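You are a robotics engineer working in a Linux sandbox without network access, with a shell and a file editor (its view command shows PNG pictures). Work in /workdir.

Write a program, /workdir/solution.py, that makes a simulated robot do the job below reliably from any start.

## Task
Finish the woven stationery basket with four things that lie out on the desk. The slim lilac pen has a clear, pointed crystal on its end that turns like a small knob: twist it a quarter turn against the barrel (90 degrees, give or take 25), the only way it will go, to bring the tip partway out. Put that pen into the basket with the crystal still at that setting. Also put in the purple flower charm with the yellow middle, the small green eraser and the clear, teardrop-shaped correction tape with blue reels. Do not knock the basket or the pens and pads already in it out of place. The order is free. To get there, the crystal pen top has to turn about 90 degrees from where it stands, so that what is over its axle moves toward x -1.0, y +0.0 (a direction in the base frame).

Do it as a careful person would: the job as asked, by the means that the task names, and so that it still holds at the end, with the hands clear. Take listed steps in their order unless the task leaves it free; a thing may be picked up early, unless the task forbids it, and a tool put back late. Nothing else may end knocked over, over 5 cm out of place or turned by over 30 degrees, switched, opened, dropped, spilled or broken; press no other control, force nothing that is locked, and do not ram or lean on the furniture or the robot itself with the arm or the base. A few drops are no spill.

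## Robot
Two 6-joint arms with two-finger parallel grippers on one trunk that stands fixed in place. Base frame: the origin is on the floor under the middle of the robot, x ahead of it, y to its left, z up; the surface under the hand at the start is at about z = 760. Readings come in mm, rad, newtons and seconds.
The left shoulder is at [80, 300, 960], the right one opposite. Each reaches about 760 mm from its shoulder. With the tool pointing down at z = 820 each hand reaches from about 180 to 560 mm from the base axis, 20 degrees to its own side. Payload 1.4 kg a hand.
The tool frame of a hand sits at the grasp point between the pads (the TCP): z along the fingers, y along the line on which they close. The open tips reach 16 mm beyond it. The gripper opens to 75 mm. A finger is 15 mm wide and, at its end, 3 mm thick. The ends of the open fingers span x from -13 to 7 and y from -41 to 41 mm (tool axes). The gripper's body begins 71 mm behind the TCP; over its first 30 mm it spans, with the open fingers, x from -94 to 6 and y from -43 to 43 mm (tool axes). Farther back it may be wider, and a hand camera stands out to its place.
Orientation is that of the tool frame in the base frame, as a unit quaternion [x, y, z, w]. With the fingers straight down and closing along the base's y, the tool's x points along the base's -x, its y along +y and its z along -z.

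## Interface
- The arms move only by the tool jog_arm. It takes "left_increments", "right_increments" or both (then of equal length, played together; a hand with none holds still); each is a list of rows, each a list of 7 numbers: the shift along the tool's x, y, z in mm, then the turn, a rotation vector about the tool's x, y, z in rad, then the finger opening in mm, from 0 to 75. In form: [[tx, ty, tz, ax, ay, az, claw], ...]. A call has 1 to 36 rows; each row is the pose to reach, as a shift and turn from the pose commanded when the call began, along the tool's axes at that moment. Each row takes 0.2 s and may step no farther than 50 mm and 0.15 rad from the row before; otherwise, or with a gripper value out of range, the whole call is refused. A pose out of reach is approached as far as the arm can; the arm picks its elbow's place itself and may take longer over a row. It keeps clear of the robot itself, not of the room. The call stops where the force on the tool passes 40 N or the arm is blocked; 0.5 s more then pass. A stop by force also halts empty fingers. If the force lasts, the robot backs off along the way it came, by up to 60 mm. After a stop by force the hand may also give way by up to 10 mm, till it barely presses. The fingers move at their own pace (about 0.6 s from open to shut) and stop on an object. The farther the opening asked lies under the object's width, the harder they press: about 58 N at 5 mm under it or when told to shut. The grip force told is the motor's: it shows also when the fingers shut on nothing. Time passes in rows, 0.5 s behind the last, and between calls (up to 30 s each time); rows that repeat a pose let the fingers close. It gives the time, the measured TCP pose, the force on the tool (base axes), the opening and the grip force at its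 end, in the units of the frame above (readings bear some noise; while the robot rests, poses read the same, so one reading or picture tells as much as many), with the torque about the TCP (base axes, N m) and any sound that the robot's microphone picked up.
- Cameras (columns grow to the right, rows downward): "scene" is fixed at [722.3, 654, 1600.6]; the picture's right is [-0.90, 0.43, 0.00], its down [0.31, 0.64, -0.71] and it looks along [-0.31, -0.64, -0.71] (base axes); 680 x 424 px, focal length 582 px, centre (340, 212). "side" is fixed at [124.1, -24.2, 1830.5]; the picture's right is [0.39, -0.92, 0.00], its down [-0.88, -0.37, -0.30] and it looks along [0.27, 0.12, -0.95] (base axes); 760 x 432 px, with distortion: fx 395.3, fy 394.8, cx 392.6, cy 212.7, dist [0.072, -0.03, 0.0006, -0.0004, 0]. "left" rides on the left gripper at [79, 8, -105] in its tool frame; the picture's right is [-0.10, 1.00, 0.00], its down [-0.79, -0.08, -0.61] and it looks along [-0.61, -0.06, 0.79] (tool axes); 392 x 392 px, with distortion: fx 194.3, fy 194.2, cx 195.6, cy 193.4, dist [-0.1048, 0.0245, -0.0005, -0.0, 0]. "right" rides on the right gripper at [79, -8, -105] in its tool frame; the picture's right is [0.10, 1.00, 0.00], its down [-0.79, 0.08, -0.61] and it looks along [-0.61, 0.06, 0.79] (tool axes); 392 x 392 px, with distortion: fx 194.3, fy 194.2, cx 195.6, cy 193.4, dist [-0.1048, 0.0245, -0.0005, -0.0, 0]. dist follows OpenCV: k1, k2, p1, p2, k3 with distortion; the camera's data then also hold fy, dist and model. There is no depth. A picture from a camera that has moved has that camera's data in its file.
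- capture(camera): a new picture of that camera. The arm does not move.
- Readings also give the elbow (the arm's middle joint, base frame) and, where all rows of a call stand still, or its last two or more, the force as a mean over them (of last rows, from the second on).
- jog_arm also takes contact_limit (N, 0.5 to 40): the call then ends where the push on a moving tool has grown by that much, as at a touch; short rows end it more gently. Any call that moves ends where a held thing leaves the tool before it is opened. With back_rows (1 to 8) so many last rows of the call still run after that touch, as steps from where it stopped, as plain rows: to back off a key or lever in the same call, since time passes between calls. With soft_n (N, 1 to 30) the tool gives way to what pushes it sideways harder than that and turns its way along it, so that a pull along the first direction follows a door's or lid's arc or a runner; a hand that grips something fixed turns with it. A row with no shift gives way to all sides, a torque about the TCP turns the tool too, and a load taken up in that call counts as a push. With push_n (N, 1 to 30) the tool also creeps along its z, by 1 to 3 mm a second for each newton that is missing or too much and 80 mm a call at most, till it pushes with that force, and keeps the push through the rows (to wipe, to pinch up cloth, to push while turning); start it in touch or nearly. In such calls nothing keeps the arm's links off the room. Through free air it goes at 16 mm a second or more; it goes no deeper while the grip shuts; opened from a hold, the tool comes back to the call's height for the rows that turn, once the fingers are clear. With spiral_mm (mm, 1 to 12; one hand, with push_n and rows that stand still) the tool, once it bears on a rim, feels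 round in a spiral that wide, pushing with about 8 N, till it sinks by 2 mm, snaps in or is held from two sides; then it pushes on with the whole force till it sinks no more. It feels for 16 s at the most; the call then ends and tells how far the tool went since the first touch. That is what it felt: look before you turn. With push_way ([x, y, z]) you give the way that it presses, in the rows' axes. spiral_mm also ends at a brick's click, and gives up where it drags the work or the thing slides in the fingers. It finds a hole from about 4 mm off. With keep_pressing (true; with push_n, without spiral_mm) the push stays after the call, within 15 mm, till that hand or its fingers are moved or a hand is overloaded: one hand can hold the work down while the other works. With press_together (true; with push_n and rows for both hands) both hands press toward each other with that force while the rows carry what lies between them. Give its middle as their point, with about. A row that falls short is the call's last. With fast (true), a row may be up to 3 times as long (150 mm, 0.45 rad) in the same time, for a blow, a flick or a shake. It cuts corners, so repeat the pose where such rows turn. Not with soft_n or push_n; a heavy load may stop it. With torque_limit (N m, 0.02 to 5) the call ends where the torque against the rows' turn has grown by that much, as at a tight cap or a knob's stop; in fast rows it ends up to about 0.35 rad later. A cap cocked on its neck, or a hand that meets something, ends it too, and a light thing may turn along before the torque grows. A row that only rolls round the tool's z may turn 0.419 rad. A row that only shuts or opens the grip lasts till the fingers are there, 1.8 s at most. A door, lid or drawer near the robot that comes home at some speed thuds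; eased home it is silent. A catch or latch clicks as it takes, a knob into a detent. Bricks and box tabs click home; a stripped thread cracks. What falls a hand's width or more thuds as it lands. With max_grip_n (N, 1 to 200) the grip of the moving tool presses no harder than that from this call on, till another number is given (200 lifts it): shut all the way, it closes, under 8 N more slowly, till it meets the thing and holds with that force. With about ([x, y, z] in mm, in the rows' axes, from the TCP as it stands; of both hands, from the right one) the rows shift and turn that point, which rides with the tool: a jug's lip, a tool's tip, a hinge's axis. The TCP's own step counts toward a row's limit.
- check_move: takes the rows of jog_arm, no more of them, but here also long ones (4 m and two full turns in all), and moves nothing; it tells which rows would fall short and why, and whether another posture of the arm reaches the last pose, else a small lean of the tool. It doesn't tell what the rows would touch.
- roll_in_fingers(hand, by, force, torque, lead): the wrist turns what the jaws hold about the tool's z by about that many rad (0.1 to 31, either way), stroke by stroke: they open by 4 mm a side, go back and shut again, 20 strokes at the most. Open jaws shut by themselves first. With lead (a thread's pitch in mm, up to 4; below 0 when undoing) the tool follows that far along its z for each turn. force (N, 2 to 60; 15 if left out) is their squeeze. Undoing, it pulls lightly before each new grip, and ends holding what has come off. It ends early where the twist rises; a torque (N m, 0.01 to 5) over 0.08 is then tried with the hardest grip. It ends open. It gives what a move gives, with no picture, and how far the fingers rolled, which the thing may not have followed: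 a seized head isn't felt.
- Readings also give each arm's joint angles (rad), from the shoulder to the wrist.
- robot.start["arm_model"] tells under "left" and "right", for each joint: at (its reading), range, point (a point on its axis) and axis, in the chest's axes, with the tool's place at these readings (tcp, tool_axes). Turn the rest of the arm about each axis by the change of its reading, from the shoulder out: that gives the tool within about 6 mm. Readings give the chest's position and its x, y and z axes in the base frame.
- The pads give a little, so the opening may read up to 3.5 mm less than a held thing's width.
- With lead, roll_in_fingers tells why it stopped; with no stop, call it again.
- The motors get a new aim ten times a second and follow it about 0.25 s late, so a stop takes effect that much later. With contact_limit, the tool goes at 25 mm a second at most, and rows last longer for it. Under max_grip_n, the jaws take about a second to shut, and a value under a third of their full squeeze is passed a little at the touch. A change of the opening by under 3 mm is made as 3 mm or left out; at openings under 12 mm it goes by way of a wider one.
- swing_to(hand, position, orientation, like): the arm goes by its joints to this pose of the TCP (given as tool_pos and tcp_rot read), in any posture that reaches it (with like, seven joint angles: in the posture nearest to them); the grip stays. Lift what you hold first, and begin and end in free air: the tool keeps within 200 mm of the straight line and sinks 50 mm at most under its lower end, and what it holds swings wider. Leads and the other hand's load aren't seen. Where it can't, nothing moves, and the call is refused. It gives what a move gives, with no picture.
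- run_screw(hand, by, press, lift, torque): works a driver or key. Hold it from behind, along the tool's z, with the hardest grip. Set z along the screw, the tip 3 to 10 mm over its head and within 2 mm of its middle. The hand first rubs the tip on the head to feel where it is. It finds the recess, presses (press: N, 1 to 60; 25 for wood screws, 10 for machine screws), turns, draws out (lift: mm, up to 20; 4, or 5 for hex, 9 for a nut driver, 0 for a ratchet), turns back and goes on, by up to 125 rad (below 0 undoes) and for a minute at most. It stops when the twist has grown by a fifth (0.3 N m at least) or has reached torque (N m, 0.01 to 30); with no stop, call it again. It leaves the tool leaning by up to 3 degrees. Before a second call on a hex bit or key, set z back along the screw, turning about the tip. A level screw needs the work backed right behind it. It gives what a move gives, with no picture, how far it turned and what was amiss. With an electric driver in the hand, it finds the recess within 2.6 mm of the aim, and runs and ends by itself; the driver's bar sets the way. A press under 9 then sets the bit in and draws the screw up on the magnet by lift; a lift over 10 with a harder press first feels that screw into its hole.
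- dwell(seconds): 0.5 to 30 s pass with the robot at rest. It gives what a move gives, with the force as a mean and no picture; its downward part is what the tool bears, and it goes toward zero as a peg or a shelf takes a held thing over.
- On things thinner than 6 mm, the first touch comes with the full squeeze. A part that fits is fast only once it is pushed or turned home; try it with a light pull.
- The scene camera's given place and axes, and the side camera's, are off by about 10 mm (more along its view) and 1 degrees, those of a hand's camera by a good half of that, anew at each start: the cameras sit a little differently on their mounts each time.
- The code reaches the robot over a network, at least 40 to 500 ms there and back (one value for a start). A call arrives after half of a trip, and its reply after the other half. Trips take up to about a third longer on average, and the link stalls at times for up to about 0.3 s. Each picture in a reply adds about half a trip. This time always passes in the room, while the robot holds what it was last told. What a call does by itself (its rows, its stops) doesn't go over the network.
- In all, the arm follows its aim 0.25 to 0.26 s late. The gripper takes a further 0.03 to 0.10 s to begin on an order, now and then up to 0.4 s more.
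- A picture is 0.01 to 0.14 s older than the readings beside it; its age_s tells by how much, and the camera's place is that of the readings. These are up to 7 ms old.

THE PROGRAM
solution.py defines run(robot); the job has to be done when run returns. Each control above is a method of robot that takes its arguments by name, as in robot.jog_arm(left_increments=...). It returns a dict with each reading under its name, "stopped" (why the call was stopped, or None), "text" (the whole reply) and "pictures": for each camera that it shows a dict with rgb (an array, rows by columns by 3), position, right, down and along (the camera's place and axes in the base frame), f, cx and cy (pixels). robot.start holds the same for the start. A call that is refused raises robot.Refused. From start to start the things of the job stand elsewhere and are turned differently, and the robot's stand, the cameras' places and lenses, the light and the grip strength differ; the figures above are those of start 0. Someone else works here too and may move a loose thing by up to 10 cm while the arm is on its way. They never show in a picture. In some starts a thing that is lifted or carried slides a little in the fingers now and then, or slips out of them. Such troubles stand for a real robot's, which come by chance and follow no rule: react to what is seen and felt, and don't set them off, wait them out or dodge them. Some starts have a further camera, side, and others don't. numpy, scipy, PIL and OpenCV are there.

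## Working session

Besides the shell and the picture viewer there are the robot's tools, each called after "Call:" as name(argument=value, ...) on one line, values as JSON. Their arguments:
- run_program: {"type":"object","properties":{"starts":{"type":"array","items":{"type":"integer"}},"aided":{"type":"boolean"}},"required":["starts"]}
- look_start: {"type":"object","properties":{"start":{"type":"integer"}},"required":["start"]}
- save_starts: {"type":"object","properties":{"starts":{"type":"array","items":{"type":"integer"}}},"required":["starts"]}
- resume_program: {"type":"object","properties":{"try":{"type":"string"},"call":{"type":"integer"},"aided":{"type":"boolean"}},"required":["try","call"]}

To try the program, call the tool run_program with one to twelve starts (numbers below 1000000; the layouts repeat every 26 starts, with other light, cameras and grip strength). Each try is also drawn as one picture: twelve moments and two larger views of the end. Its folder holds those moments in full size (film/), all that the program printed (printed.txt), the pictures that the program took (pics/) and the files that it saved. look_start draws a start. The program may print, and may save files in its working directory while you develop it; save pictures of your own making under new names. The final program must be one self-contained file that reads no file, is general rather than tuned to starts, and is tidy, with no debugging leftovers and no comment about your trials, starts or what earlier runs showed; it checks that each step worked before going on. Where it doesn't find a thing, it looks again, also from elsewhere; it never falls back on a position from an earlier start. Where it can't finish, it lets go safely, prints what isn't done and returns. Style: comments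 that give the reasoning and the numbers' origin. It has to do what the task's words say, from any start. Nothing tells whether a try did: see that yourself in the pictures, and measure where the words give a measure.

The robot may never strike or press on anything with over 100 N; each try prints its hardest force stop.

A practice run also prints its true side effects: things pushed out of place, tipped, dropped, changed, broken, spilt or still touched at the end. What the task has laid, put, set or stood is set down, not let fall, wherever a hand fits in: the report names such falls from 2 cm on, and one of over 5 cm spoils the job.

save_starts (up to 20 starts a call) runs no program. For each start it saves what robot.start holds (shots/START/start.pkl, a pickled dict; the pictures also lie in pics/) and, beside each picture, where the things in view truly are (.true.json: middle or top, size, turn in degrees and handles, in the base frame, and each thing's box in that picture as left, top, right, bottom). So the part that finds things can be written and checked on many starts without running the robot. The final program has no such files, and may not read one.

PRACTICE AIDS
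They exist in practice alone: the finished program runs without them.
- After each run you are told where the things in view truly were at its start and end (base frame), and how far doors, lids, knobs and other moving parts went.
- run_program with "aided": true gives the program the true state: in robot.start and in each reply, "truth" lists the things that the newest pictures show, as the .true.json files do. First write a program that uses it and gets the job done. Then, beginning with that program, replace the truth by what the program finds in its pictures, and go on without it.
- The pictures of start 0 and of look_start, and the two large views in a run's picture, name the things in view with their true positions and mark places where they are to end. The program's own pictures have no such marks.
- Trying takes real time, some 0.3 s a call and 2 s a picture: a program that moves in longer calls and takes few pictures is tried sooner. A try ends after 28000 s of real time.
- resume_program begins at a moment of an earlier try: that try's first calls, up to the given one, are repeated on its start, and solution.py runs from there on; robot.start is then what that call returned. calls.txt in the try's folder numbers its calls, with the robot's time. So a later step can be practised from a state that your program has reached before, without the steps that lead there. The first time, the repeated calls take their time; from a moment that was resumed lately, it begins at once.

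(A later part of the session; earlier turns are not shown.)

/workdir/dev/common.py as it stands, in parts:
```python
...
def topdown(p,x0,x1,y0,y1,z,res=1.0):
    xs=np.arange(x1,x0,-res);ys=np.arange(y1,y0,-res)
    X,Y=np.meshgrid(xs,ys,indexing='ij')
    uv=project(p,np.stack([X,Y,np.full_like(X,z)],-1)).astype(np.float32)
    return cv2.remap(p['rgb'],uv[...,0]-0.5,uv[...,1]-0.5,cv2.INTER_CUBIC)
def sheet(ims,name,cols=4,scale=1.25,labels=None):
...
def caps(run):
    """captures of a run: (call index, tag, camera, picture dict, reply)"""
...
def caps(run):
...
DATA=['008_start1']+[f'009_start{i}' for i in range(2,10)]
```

View /workdir/view/a.png

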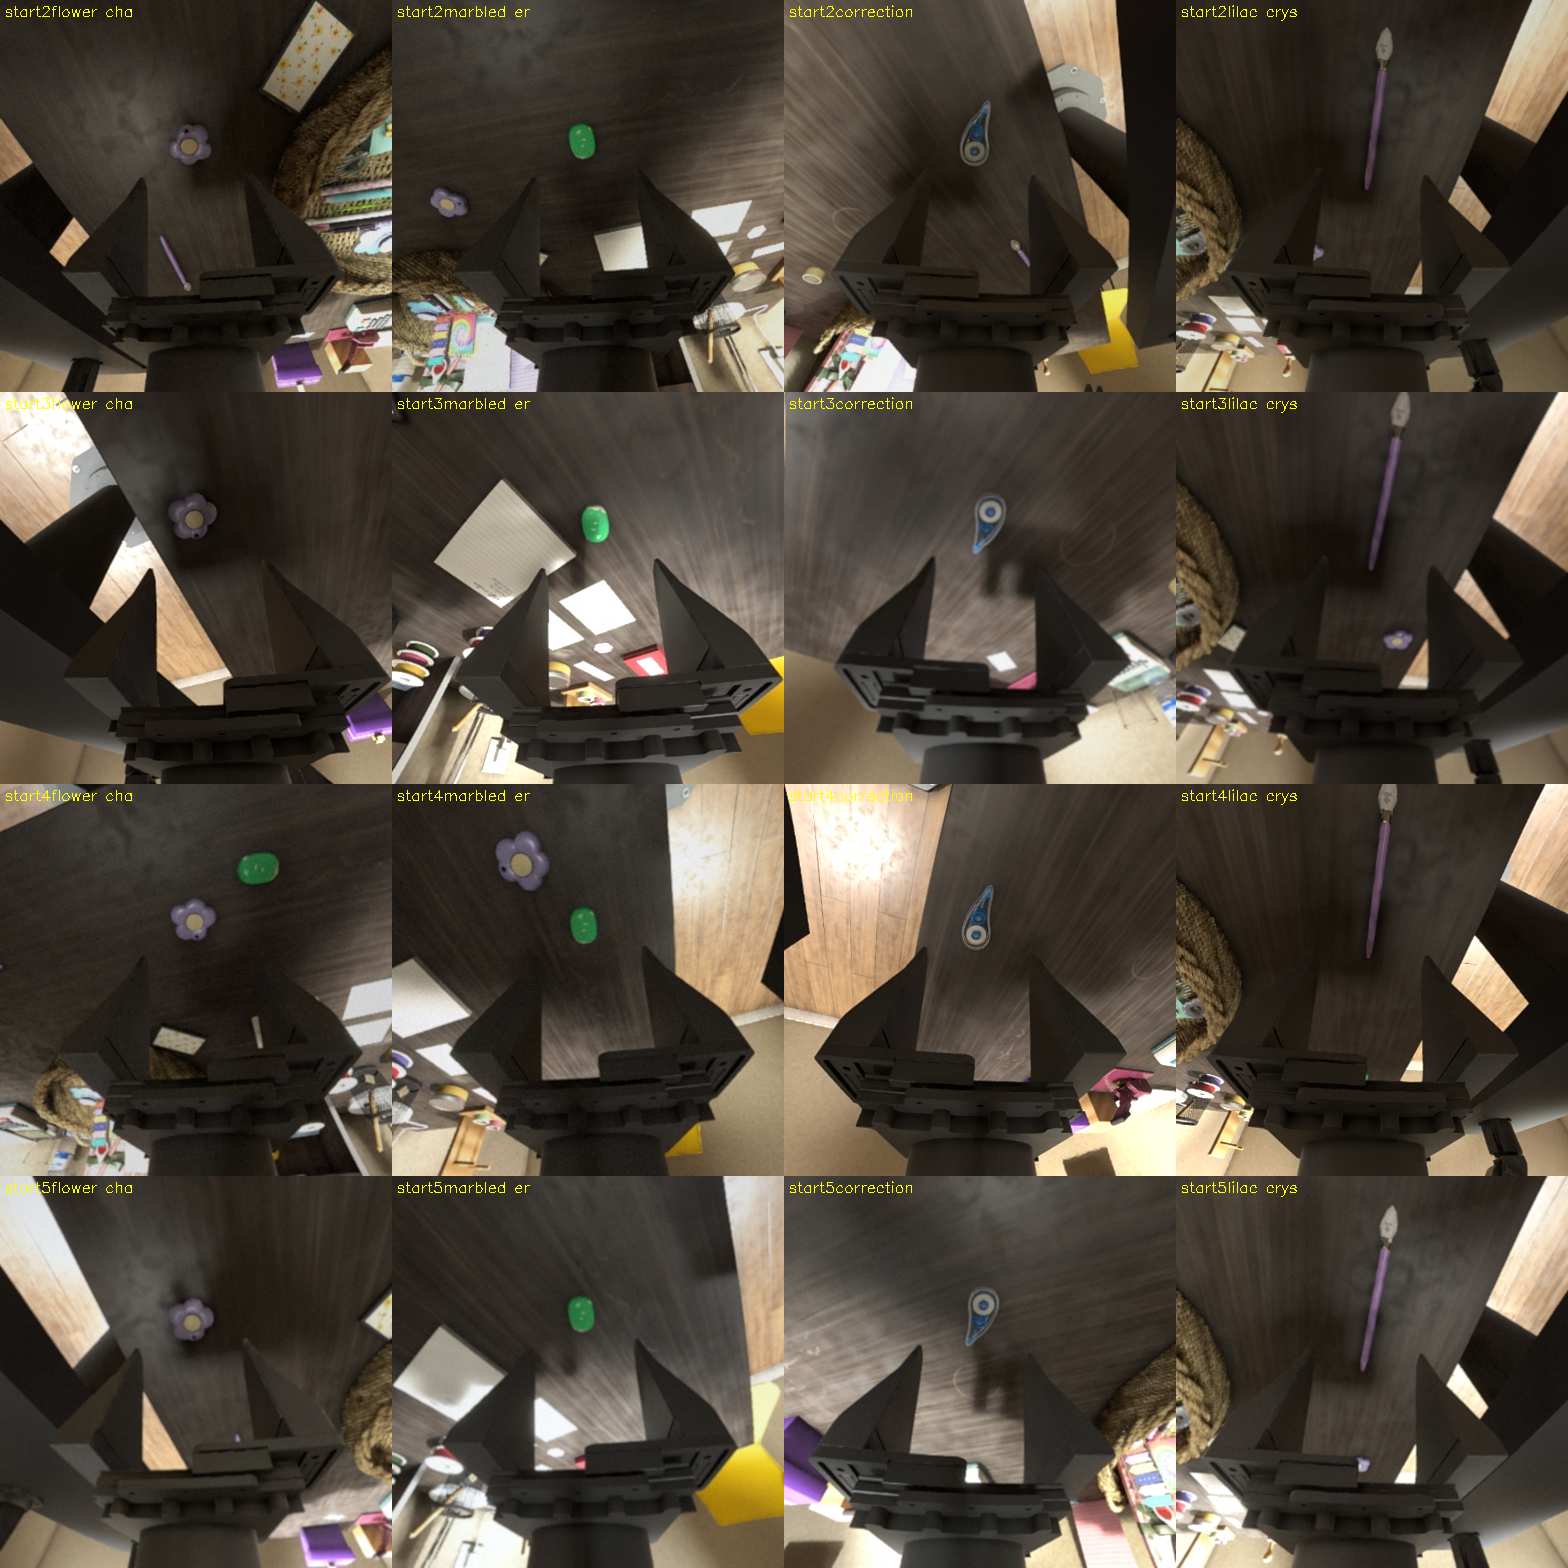

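View /workdir/view/b.png

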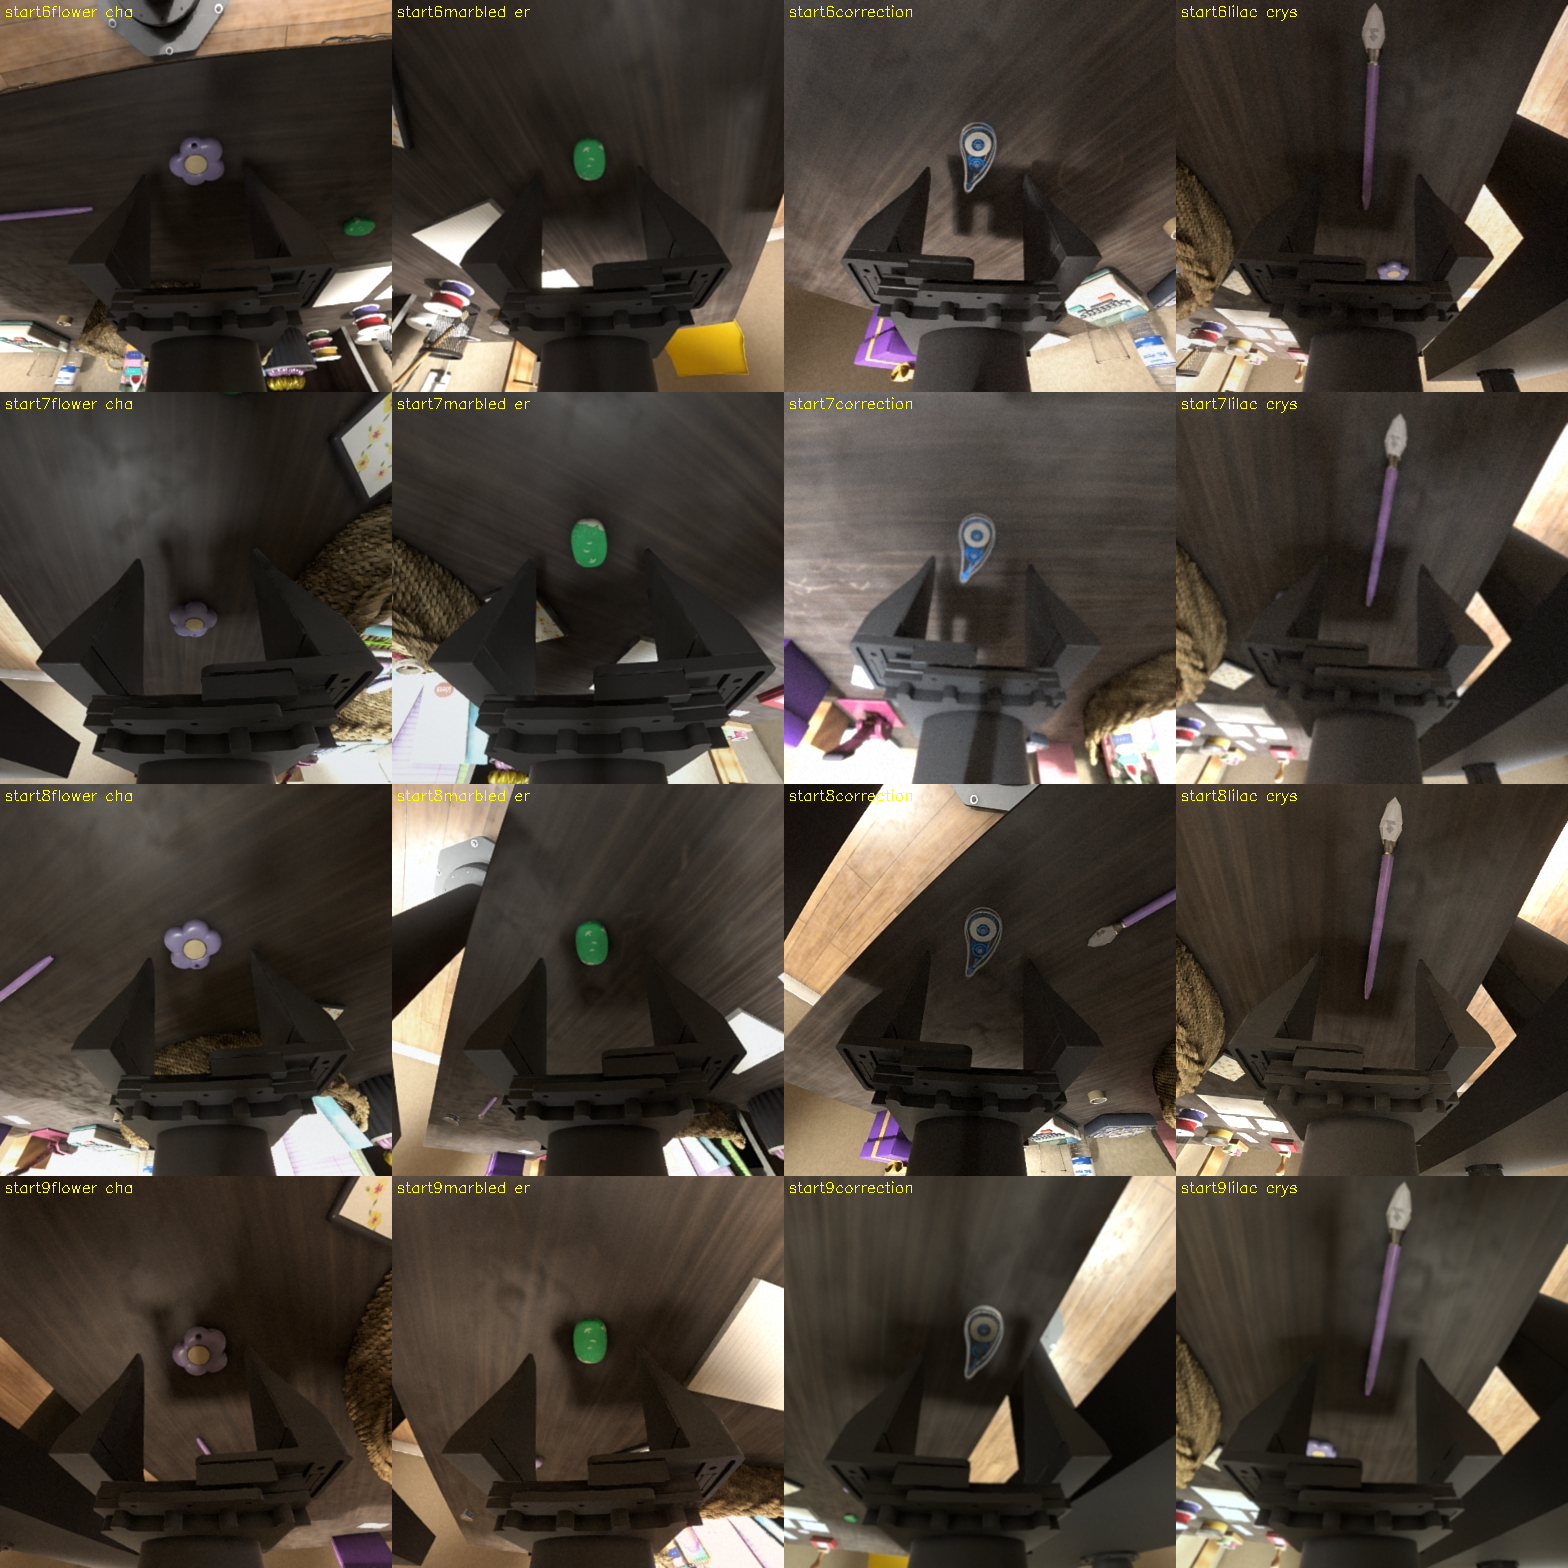

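```bash
cd /workdir; python -c "
import sys; sys.path.insert(0,'dev')
from common import *
ims=[];lab=[]
for d in [DATA[2],DATA[6]]:
    C=[c for c in caps(d) if c[1].startswith(('survey')) and c[0]>0]
    for c in C: ims.append(c[3]['rgb']);lab.append(d[-6:]+c[2])
sheet(ims,'a.png',3,1,lab)
ims=[];lab=[]
for d in [DATA[2],DATA[8]]:
    C=[c for c in caps(d) if c[1].startswith(('basket')) and c[0]>0]
    for c in C: ims.append(c[3]['rgb']);lab.append(d[-6:]+c[2])
sheet(ims,'b.png',4,1,lab)
"
```

```text
(no output)
```

View /workdir/view/a.png

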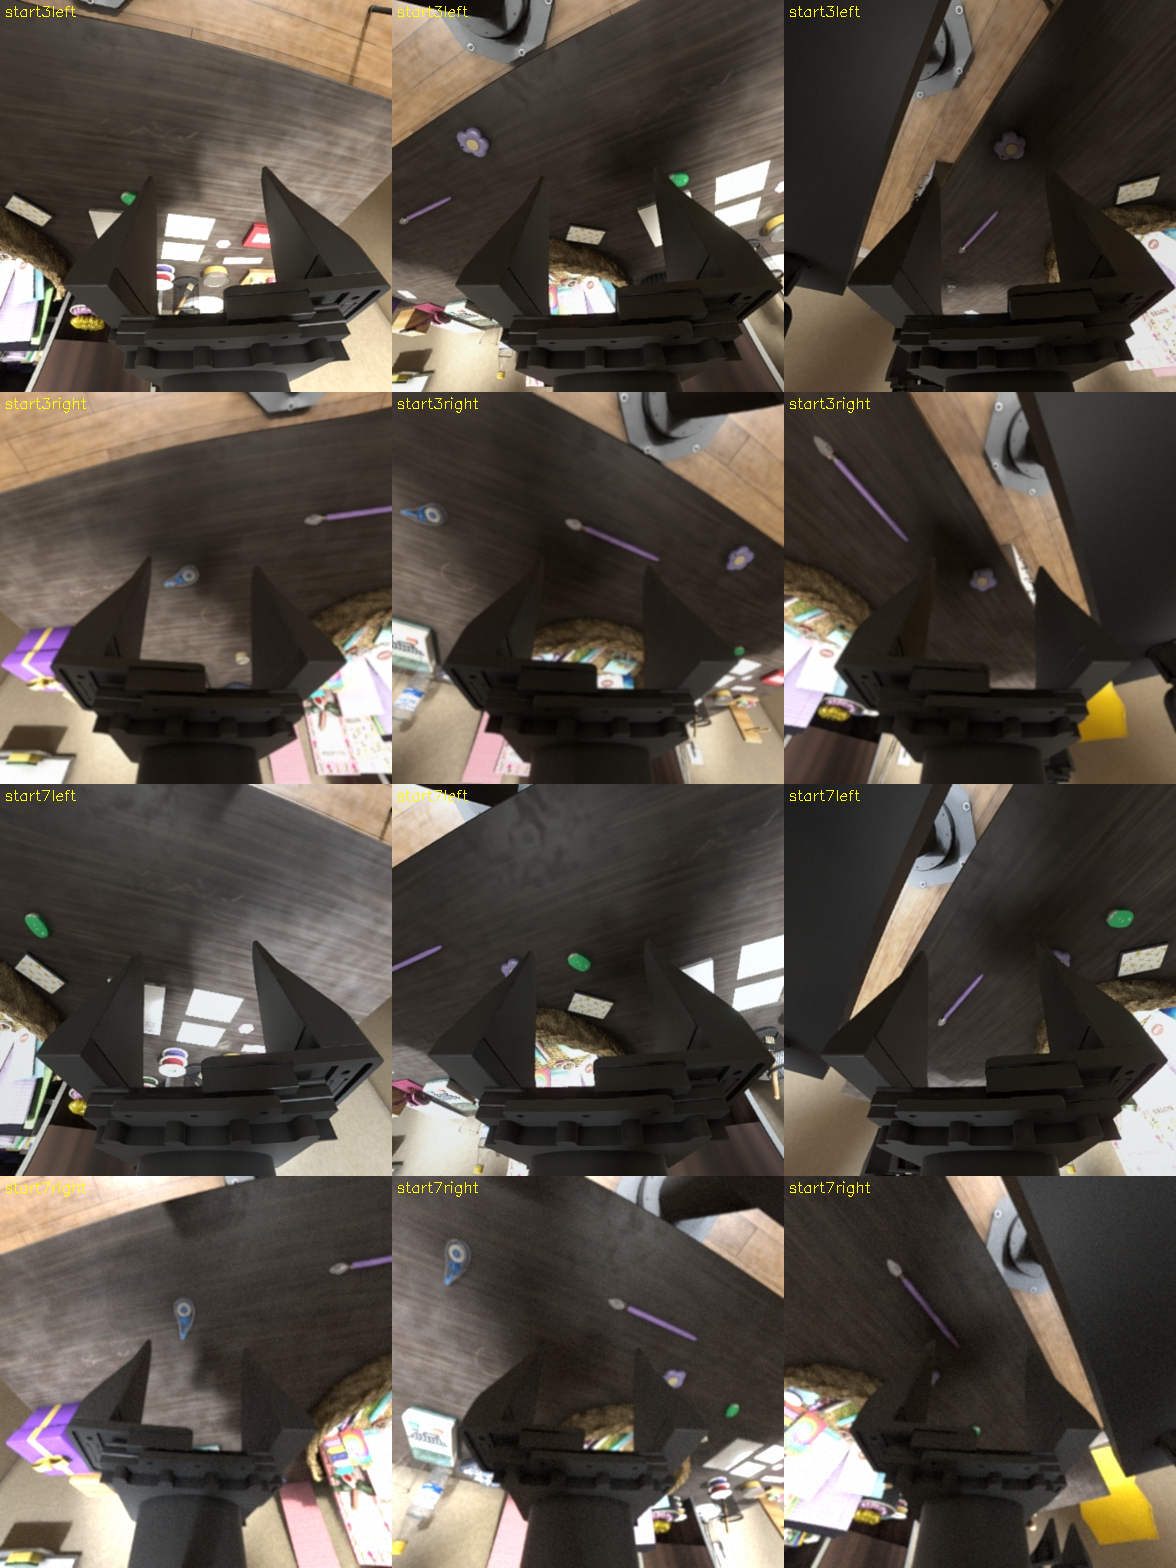

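View /workdir/view/b.png

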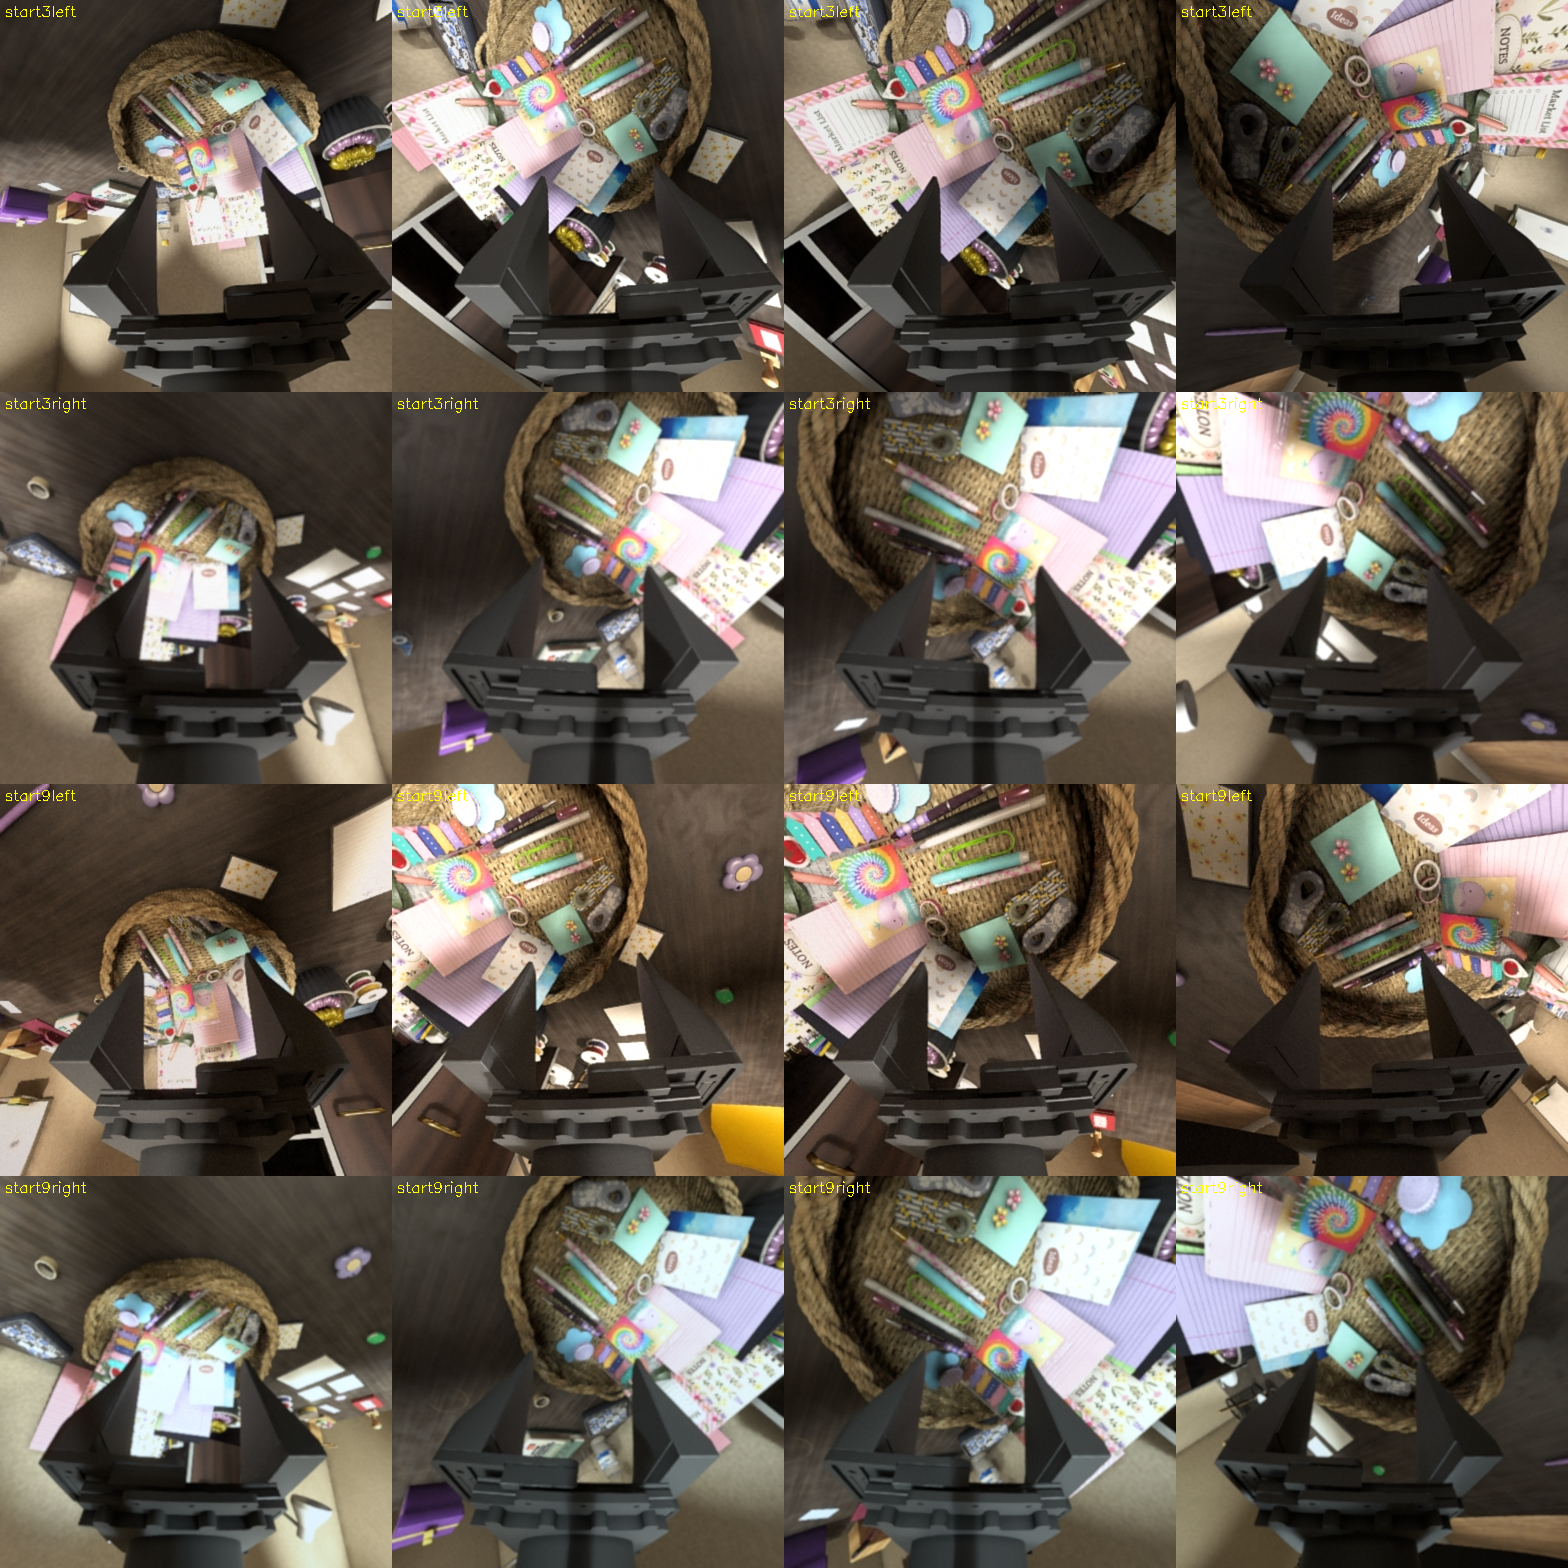

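```bash
cd /workdir; cat > dev/t1.py <<'E'
import sys; sys.path.insert(0,'dev')
from common import *
np.set_printoptions(precision=2,suppress=True,linewidth=200)
ims=[];lab=[]
for d in DATA:
    C=[c for c in caps(d) if not c[1].startswith(('survey','basket')) and c[0]>0]
    for c in C[1::2]:
        name=c[1].rsplit(' ',1)[0]
        T={t['name']:t for t in c[4]['truth']}
        if name not in T: continue
        ce=np.array(T[name]['centre'])
        if 'pen' in name: ce=ce-[0,60,0]
        im=topdown(c[3],ce[0]-45,ce[0]+45,ce[1]-45,ce[1]+45,ce[2]+(0 if 'pen' in name else 4),0.5)
        im=np.clip(im*(60/np.median(im)),0,255).astype(np.uint8)
        cv2.drawMarker(im,(90,90),(255,0,0),0,8)
        ims.append((name,im));
ims.sort(key=lambda x:x[0])
sheet([i[1] for i in ims],'a.png',9,1)
E
python dev/t1.py
```

```text
(no output)
```

View /workdir/view/a.png

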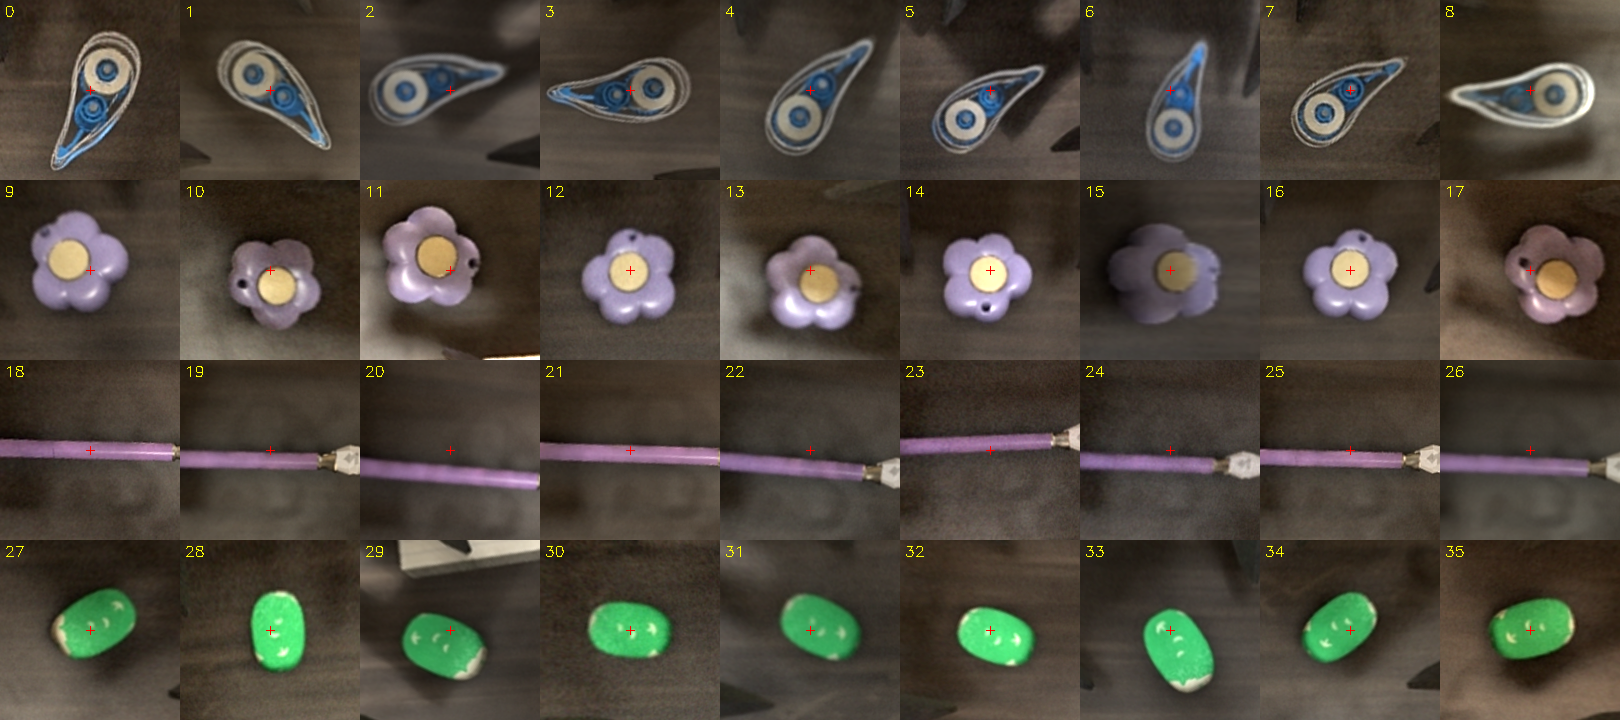

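```bash
cd /workdir; cat > dev/t2.py <<'E'
import sys; sys.path.insert(0,'dev')
from common import *
np.set_printoptions(precision=2,suppress=True,linewidth=200)
ims=[];lab=[]
for d in DATA:
    C=[c for c in caps(d) if not c[1].startswith(('survey','basket')) and c[0]>0]
    for c in C[0::2]:
        name=c[1].rsplit(' ',1)[0]
        T={t['name']:t for t in c[4]['truth']}
        if name not in T: continue
        ce=np.array(T[name]['centre'])
        if 'pen' in name: ce=ce-[0,60,0]
        im=topdown(c[3],ce[0]-45,ce[0]+45,ce[1]-45,ce[1]+45,ce[2]+(0 if 'pen' in name else 4),1)
        l=np.log(cv2.GaussianBlur(im.astype(np.float32),(0,0),1.0)+6)
        u=(l[...,0]+l[...,2])/2-l[...,1]; v=l[...,2]-l[...,0]
        u0,v0=np.median(u),np.median(v)
        u-=u0;v-=v0
        f=lambda a,s:np.clip(128+a*s,0,255).astype(np.uint8)
        ims.append((name,np.vstack([np.repeat(f(u,500)[...,None],3,2),np.repeat(f(v,200)[...,None],3,2)])))
        m=(u>0.06) if name.startswith(('flower','lilac')) else (u<-0.2) if 'eras' in name else v>0.35
        print(d,name[:8],'desk',np.round([u0,v0,np.median(im)],2),'sd',np.round([1.48*np.median(abs(u)),1.48*np.median(abs(v))],3),'thing',m.sum(),np.round([np.median(u[m]),np.median(v[m]),np.median(l[m][:,1])-np.median(l[...,1])],2))
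ims.sort(key=lambda x:x[0])
sheet([i[1] for i in ims],'a.png',18,1)
E
python dev/t2.py | sort -k2,2 -s
```

```text
008_start1 correcti desk [-0.01 -0.31 35.  ] sd [0.01 0.08] thing 674 [-0.01  0.66  0.31]
009_start2 correcti desk [-0.03 -0.29 43.  ] sd [0.01 0.06] thing 435 [-0.01  0.67  0.14]
009_start3 correcti desk [ 0.   -0.17 67.  ] sd [0.01 0.05] thing 428 [-0.    0.6   0.11]
009_start4 correcti desk [-0.01 -0.24 52.  ] sd [0.01 0.08] thing 535 [-0.02  0.68  0.27]
009_start5 correcti desk [-0.01 -0.18 57.  ] sd [0.01 0.05] thing 448 [-0.01  0.61  0.19]
009_start6 correcti desk [ 0.01 -0.21 72.  ] sd [0.01 0.05] thing 445 [-0.02  0.67  0.23]
009_start7 correcti desk [ 0.01 -0.11 64.  ] sd [0.01 0.04] thing 402 [-0.01  0.64  0.26]
009_start8 correcti desk [-0.02 -0.29 40.  ] sd [0.01 0.06] thing 465 [-0.01  0.64  0.25]
009_start9 correcti desk [-0.04 -0.24 38.  ] sd [0.02 0.18] thing 298 [0.01 0.51 0.28]
008_start1 flower c desk [-0.01 -0.28 53.  ] sd [0.01 0.07] thing 1608 [0.14 0.33 0.67]
009_start2 flower c desk [-0.03 -0.26 41.  ] sd [0.03 0.17] thing 1411 [0.12 0.22 0.43]
009_start3 flower c desk [-0.02 -0.35 25.  ] sd [0.03 0.24] thing 1571 [0.12 0.3  0.66]
009_start4 flower c desk [-0.01 -0.24 40.  ] sd [0.02 0.08] thing 1511 [0.13 0.32 0.66]
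009_start5 flower c desk [-0.02 -0.19 46.5 ] sd [0.03 0.26] thing 1519 [0.12 0.19 0.46]
009_start6 flower c desk [ 0.01 -0.23 35.  ] sd [0.01 0.09] thing 1403 [0.13 0.33 0.78]
009_start7 flower c desk [-0.   -0.11 55.  ] sd [0.01 0.11] thing 1549 [0.13 0.25 0.37]
009_start8 flower c desk [-0.01 -0.24 52.  ] sd [0.01 0.08] thing 1446 [0.14 0.32 0.66]
009_start9 flower c desk [-0.01 -0.39 57.  ] sd [0.02 0.13] thing 1488 [0.12 0.17 0.24]
008_start1 lilac cr desk [-0.01 -0.26 42.  ] sd [0.01 0.05] thing 1080 [0.25 0.18 0.23]
009_start2 lilac cr desk [-0.03 -0.23 41.  ] sd [0.01 0.06] thing 843 [0.25 0.17 0.29]
009_start3 lilac cr desk [-0.   -0.22 38.  ] sd [0.01 0.07] thing 1175 [0.24 0.21 0.3 ]
009_start4 lilac cr desk [-0.02 -0.27 38.  ] sd [0.01 0.09] thing 1125 [0.25 0.19 0.35]
009_start5 lilac cr desk [-0.01 -0.16 58.  ] sd [0.01 0.07] thing 886 [0.24 0.16 0.32]
009_start6 lilac cr desk [ 0.01 -0.22 30.  ] sd [0.02 0.08] thing 909 [0.23 0.19 0.3 ]
009_start7 lilac cr desk [ 0.01 -0.14 51.  ] sd [0.01 0.07] thing 785 [0.23 0.19 0.32]
009_start8 lilac cr desk [-0.02 -0.26 41.  ] sd [0.01 0.09] thing 842 [0.24 0.19 0.38]
009_start9 lilac cr desk [-0.03 -0.18 53.  ] sd [0.01 0.06] thing 908 [0.24 0.18 0.31]
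008_start1 marbled  desk [-0.02 -0.23 55.  ] sd [0.01 0.07] thing 1080 [-0.66  0.44  0.51]
009_start2 marbled  desk [-0.04 -0.3  37.  ] sd [0.02 0.07] thing 1055 [-0.69  0.57  1.09]
009_start3 marbled  desk [-0.01 -0.19 72.  ] sd [0.01 0.05] thing 1059 [-0.64  0.52  0.66]
009_start4 marbled  desk [-0.02 -0.25 39.  ] sd [0.02 0.06] thing 1117 [-0.67  0.53  0.95]
009_start5 marbled  desk [-0.02 -0.16 51.  ] sd [0.01 0.06] thing 1080 [-0.66  0.47  0.75]
009_start6 marbled  desk [-0.01 -0.31 31.  ] sd [0.01 0.07] thing 1012 [-0.67  0.6   1.11]
009_start7 marbled  desk [-0.01 -0.16 39.  ] sd [0.01 0.04] thing 1081 [-0.68  0.56  0.99]
009_start8 marbled  desk [-0.02 -0.21 48.  ] sd [0.01 0.07] thing 1026 [-0.68  0.46  0.55]
009_start9 marbled  desk [-0.01 -0.39 47.  ] sd [0.01 0.09] thing 1107 [-0.68  0.36  0.38]
```

View /workdir/view/a.png

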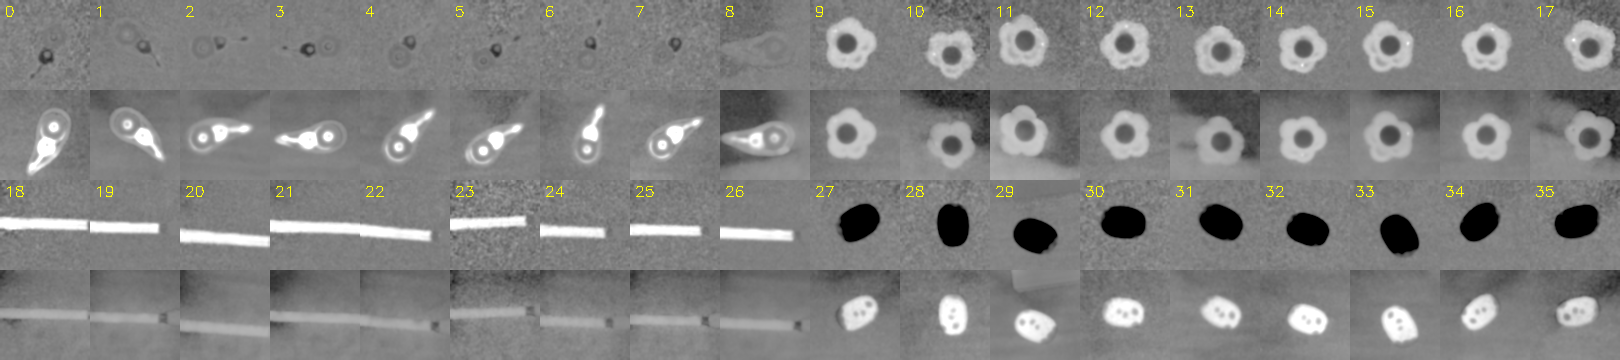

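```bash
cd /workdir; cat > dev/see.py <<'E'
import cv2
import numpy as np
from scipy import ndimage
UP = np.array([0.0, 0.0, 1.0])
DESK = 760.0

class View:
    def __init__(self, picture, shift=np.zeros(3)):
        self.axes = np.array([picture["right"], picture["down"], picture["along"]])
        self.position = np.array(picture["position"]) + shift @ self.axes
        self.focal = np.array([picture["f"], picture.get("fy", picture["f"])])
        self.centre = np.array([picture["cx"], picture["cy"]]) - 0.5
        self.dist = picture.get("dist", np.zeros(5))
        r, g, b = np.moveaxis(np.log(cv2.GaussianBlur(picture["rgb"].astype(np.float32), (0, 0), 0.7) + 6), -1, 0)
        self.tints = np.dstack([(r + b) / 2 - g, b - r, g])

    def pixels(self, points):
        c = (points - self.position) @ self.axes.T
        n = c[..., :2] / np.maximum(c[..., 2:], 1e-3)
        r2 = np.minimum((n * n).sum(-1, keepdims=True), 4)
        return self.centre + self.focal * n * (1 + self.dist[0] * r2 + self.dist[1] * r2 * r2)

    def sample(self, points):
        uv = np.clip(self.pixels(points), -9, 999).astype(np.float32)
        return cv2.remap(self.tints, uv, None, cv2.INTER_LINEAR, borderValue=(np.nan,) * 3)

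def grid(centre, half, step):
    s = np.arange(-half, half + step / 2, step)
    return centre + np.dstack([*np.meshgrid(s, s, indexing="ij"), np.zeros((len(s),) * 2)])

# (from x, y, to x, y, radius, tint)
PETALS = [(14.5 * np.cos(a), 14.5 * np.sin(a)) * 2 + (10, (.14, .3, .55)) for a in np.radians(range(0, 360, 72))]
SHAPES = dict(
    charm=PETALS + [(0, 0, 0, 0, 9.5, (-.1, -.3, 1))],
    eraser=[(-7, 0, 7, 0, 13.5, (-.65, .5, .8))],
    pen=[(-48, 0, 52, 0, 3.7, (.24, .18, .3)), (58, 0, 62, 0, 3, (0, -.1, .5)), (69, 0, 79, 0, 5.5, (0, .1, .9))],
    tape=[(0, 0, 0, 0, 15, (0, .1, .2)), (0, 0, 0, 0, 11, (0, .05, .8)), (0, 0, 0, 0, 5, (0, .7, .3)), (19, 0, 19, 0, 8, (0, .8, .2)), (28, 0, 46, 0, 3.5, (0, .6, .3))],
)
WEIGHTS = np.float32([1, 0.35, 0.1])

def template(shape, angle, step):
    reach = max(np.hypot(s[i], s[i + 1]) + s[4] for s in shape for i in (0, 2)) + 8
    g = grid(np.zeros(3), step * np.ceil(reach / step), step)
    xy = g[..., :2] @ np.array([[np.cos(angle), -np.sin(angle)], [np.sin(angle), np.cos(angle)]])
    tints, mask = np.zeros(g.shape), np.zeros(g.shape[:2], bool)
    for x0, y0, x1, y1, radius, tint in shape:
        gap = np.hypot(xy[..., 0] - np.clip(xy[..., 0], x0, x1), xy[..., 1] - y0) - radius
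        cover = np.clip(0.5 - gap / 3.5, 0, 1)[..., None]
        tints += cover * (tint - tints)
        mask |= gap < 7
    tints = (tints - tints[mask].mean(0)) * mask[..., None] * WEIGHTS
    return tints.astype(np.float32), mask.astype(np.float32)

def match(view, name, centre, half, step, veto=None):
    points = grid(np.array([*centre[:2], DESK + 7]), half, step)
    tints = view.sample(points)
    seen = np.isfinite(tints[..., 0])
    tints = np.where(seen[..., None], tints - np.median(tints[seen], 0), 0) * WEIGHTS
    tints = cv2.GaussianBlur(tints.astype(np.float32), (0, 0), 1.0 / step)
    planes = np.dstack([tints, (tints ** 2).sum(-1)])
    best = (0, None, None)
    span, n = dict(charm=(72, 8), eraser=(180, 18), pen=(360, 144 // step), tape=(360, 72 // step))[name]
    for angle in np.radians(np.arange(n) * span / n):
        t, mask = template(SHAPES[name], angle, step)
        sums = cv2.filter2D(planes, -1, mask)
        spread = sums[..., 3] - (sums[..., :3] ** 2).sum(-1) / mask.sum()
        common = sum(cv2.filter2D(tints[..., c], -1, t[..., c]) for c in range(3))
        score = (2 * common - spread) / (t ** 2).sum() * seen
        if veto is not None: score = score * veto(points)
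        i = np.unravel_index(score.argmax(), score.shape)
        if score[i] > best[0]:
            best = (score[i], points[i], angle)
    return best
E
cat > dev/t3.py <<'E'
import sys; sys.path.insert(0,'dev')
from common import *
from see import *
import time
np.set_printoptions(precision=1,suppress=True,linewidth=200)
N={'flower charm':'charm','marbled eraser':'eraser','correction tape':'tape','lilac crystal pen':'pen'}
out=[]
for d in DATA:
    C=[c for c in caps(d) if not c[1].startswith(('survey','basket')) and c[0]>0]
    for k,c in enumerate(C):
        name=c[1].rsplit(' ',1)[0]
        T={t['name']:t for t in c[4]['truth']}
        if name not in T: continue
        ce=np.array(T['correction tape supply reel' if 'tape' in name else name]['centre'])
        if 'pen' in name: ce=ce-[0,12,0]
        t0=time.time()
        s,p,a=match(View(c[3]),N[name],ce,120,1)
        out.append((N[name],d,k%2,round(float(s),2),(p-ce)[:2],round((np.degrees(a)-T[name]['yaw'])%360),round(time.time()-t0,1)))
for o in sorted(out,key=lambda o:o[:3]): print(*o)
E
python dev/t3.py
```

```text
charm 008_start1 0 0.67 [3. 8.] 113 0.3
charm 008_start1 1 0.5 [ 6. 10.] 113 0.3
charm 009_start2 0 0.74 [-10.  -7.] 42 0.2
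charm 009_start2 1 0.63 [-8. -5.] 42 0.2
charm 009_start3 0 0.54 [ 3. 10.] 257 0.2
charm 009_start3 1 0.36 [6. 7.] 257 0.2
charm 009_start4 0 0.74 [2. 0.] 115 0.2
charm 009_start4 1 0.65 [0. 0.] 115 0.2
charm 009_start5 0 0.55 [-7. -6.] 252 0.2
charm 009_start5 1 0.42 [-8. -4.] 252 0.3
charm 009_start6 0 0.81 [-2.  3.] 327 0.2
charm 009_start6 1 0.66 [-1.  2.] 327 0.2
charm 009_start7 0 0.67 [-1.  5.] 182 0.3
charm 009_start7 1 0.51 [-2. -6.] 183 0.3
charm 009_start8 0 0.76 [ 0. -2.] 113 0.3
charm 009_start8 1 0.65 [ 0. -1.] 113 0.3
charm 009_start9 0 0.55 [ -3. -15.] 32 0.2
charm 009_start9 1 0.49 [ -4. -14.] 32 0.2
eraser 008_start1 0 0.9 [ 3. -4.] 280 0.5
eraser 008_start1 1 0.84 [ 5. -5.] 280 0.5
eraser 009_start2 0 0.92 [ 1. -8.] 279 0.4
eraser 009_start2 1 0.92 [ 0. -4.] 279 0.4
eraser 009_start3 0 0.87 [-9.  2.] 105 0.4
eraser 009_start3 1 0.86 [-6.  6.] 105 0.4
eraser 009_start4 0 0.92 [3. 2.] 278 0.4
eraser 009_start4 1 0.91 [0. 1.] 278 0.4
eraser 009_start5 0 0.93 [ 3. -6.] 276 0.5
eraser 009_start5 1 0.92 [ 2. -5.] 276 0.5
eraser 009_start6 0 0.92 [-4. -2.] 277 0.5
eraser 009_start6 1 0.91 [-3. -2.] 267 0.5
eraser 009_start7 0 0.9 [-9. -3.] 97 0.5
eraser 009_start7 1 0.89 [-7. -3.] 97 0.5
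eraser 009_start8 0 0.92 [4. 5.] 91 0.5
eraser 009_start8 1 0.92 [2. 5.] 91 0.5
eraser 009_start9 0 0.92 [ 4. -2.] 91 0.4
eraser 009_start9 1 0.87 [ 1. -1.] 91 0.4
pen 008_start1 0 0.54 [  2. -34.] 270 6.3
pen 008_start1 1 0.38 [  0. -33.] 270 6.0
pen 009_start2 0 0.65 [ -2. -17.] 270 6.1
pen 009_start2 1 0.58 [ -4. -17.] 270 6.2
pen 009_start3 0 0.49 [-12. -38.] 265 6.0
pen 009_start3 1 0.46 [-11. -37.] 265 5.4
pen 009_start4 0 0.51 [ -1. -39.] 268 6.2
pen 009_start4 1 0.53 [ -1. -36.] 268 7.1
pen 009_start5 0 0.66 [ -6. -19.] 265 5.9
pen 009_start5 1 0.54 [ -6. -19.] 265 7.9
pen 009_start6 0 0.59 [  2. -24.] 272 7.6
pen 009_start6 1 0.62 [  3. -24.] 272 7.6
pen 009_start7 0 0.67 [ -5. -12.] 268 8.7
pen 009_start7 1 0.61 [ -5. -14.] 268 8.8
pen 009_start8 0 0.63 [ -4. -19.] 268 7.3
pen 009_start8 1 0.53 [ -4. -19.] 270 5.2
pen 009_start9 0 0.65 [ -8. -21.] 268 5.7
pen 009_start9 1 0.58 [ -6. -22.] 268 7.4
tape 008_start1 0 0.37 [-8. -3.] 84 2.1
tape 008_start1 1 0.24 [-16. 109.] 24 2.1
tape 009_start2 0 0.62 [ 3. -7.] 80 2.4
tape 009_start2 1 0.52 [ 1. -6.] 80 2.4
tape 009_start3 0 0.76 [6. 7.] 80 1.9
tape 009_start3 1 0.72 [8. 7.] 80 1.9
tape 009_start4 0 0.57 [-6.  4.] 83 2.0
tape 009_start4 1 0.55 [-4.  5.] 83 2.0
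tape 009_start5 0 0.71 [6. 0.] 74 2.3
tape 009_start5 1 0.63 [ 4. -1.] 74 2.1
tape 009_start6 0 0.64 [-4.  0.] 85 2.8
tape 009_start6 1 0.39 [-4.  1.] 85 2.8
tape 009_start7 0 0.73 [ 3. -2.] 78 2.9
tape 009_start7 1 0.63 [-2. -2.] 78 2.9
tape 009_start8 0 0.63 [3. 2.] 81 2.8
tape 009_start8 1 0.61 [1. 2.] 81 2.8
tape 009_start9 0 0.52 [-9.  8.] 79 2.4
tape 009_start9 1 0.41 [-8.  5.] 79 1.9
```

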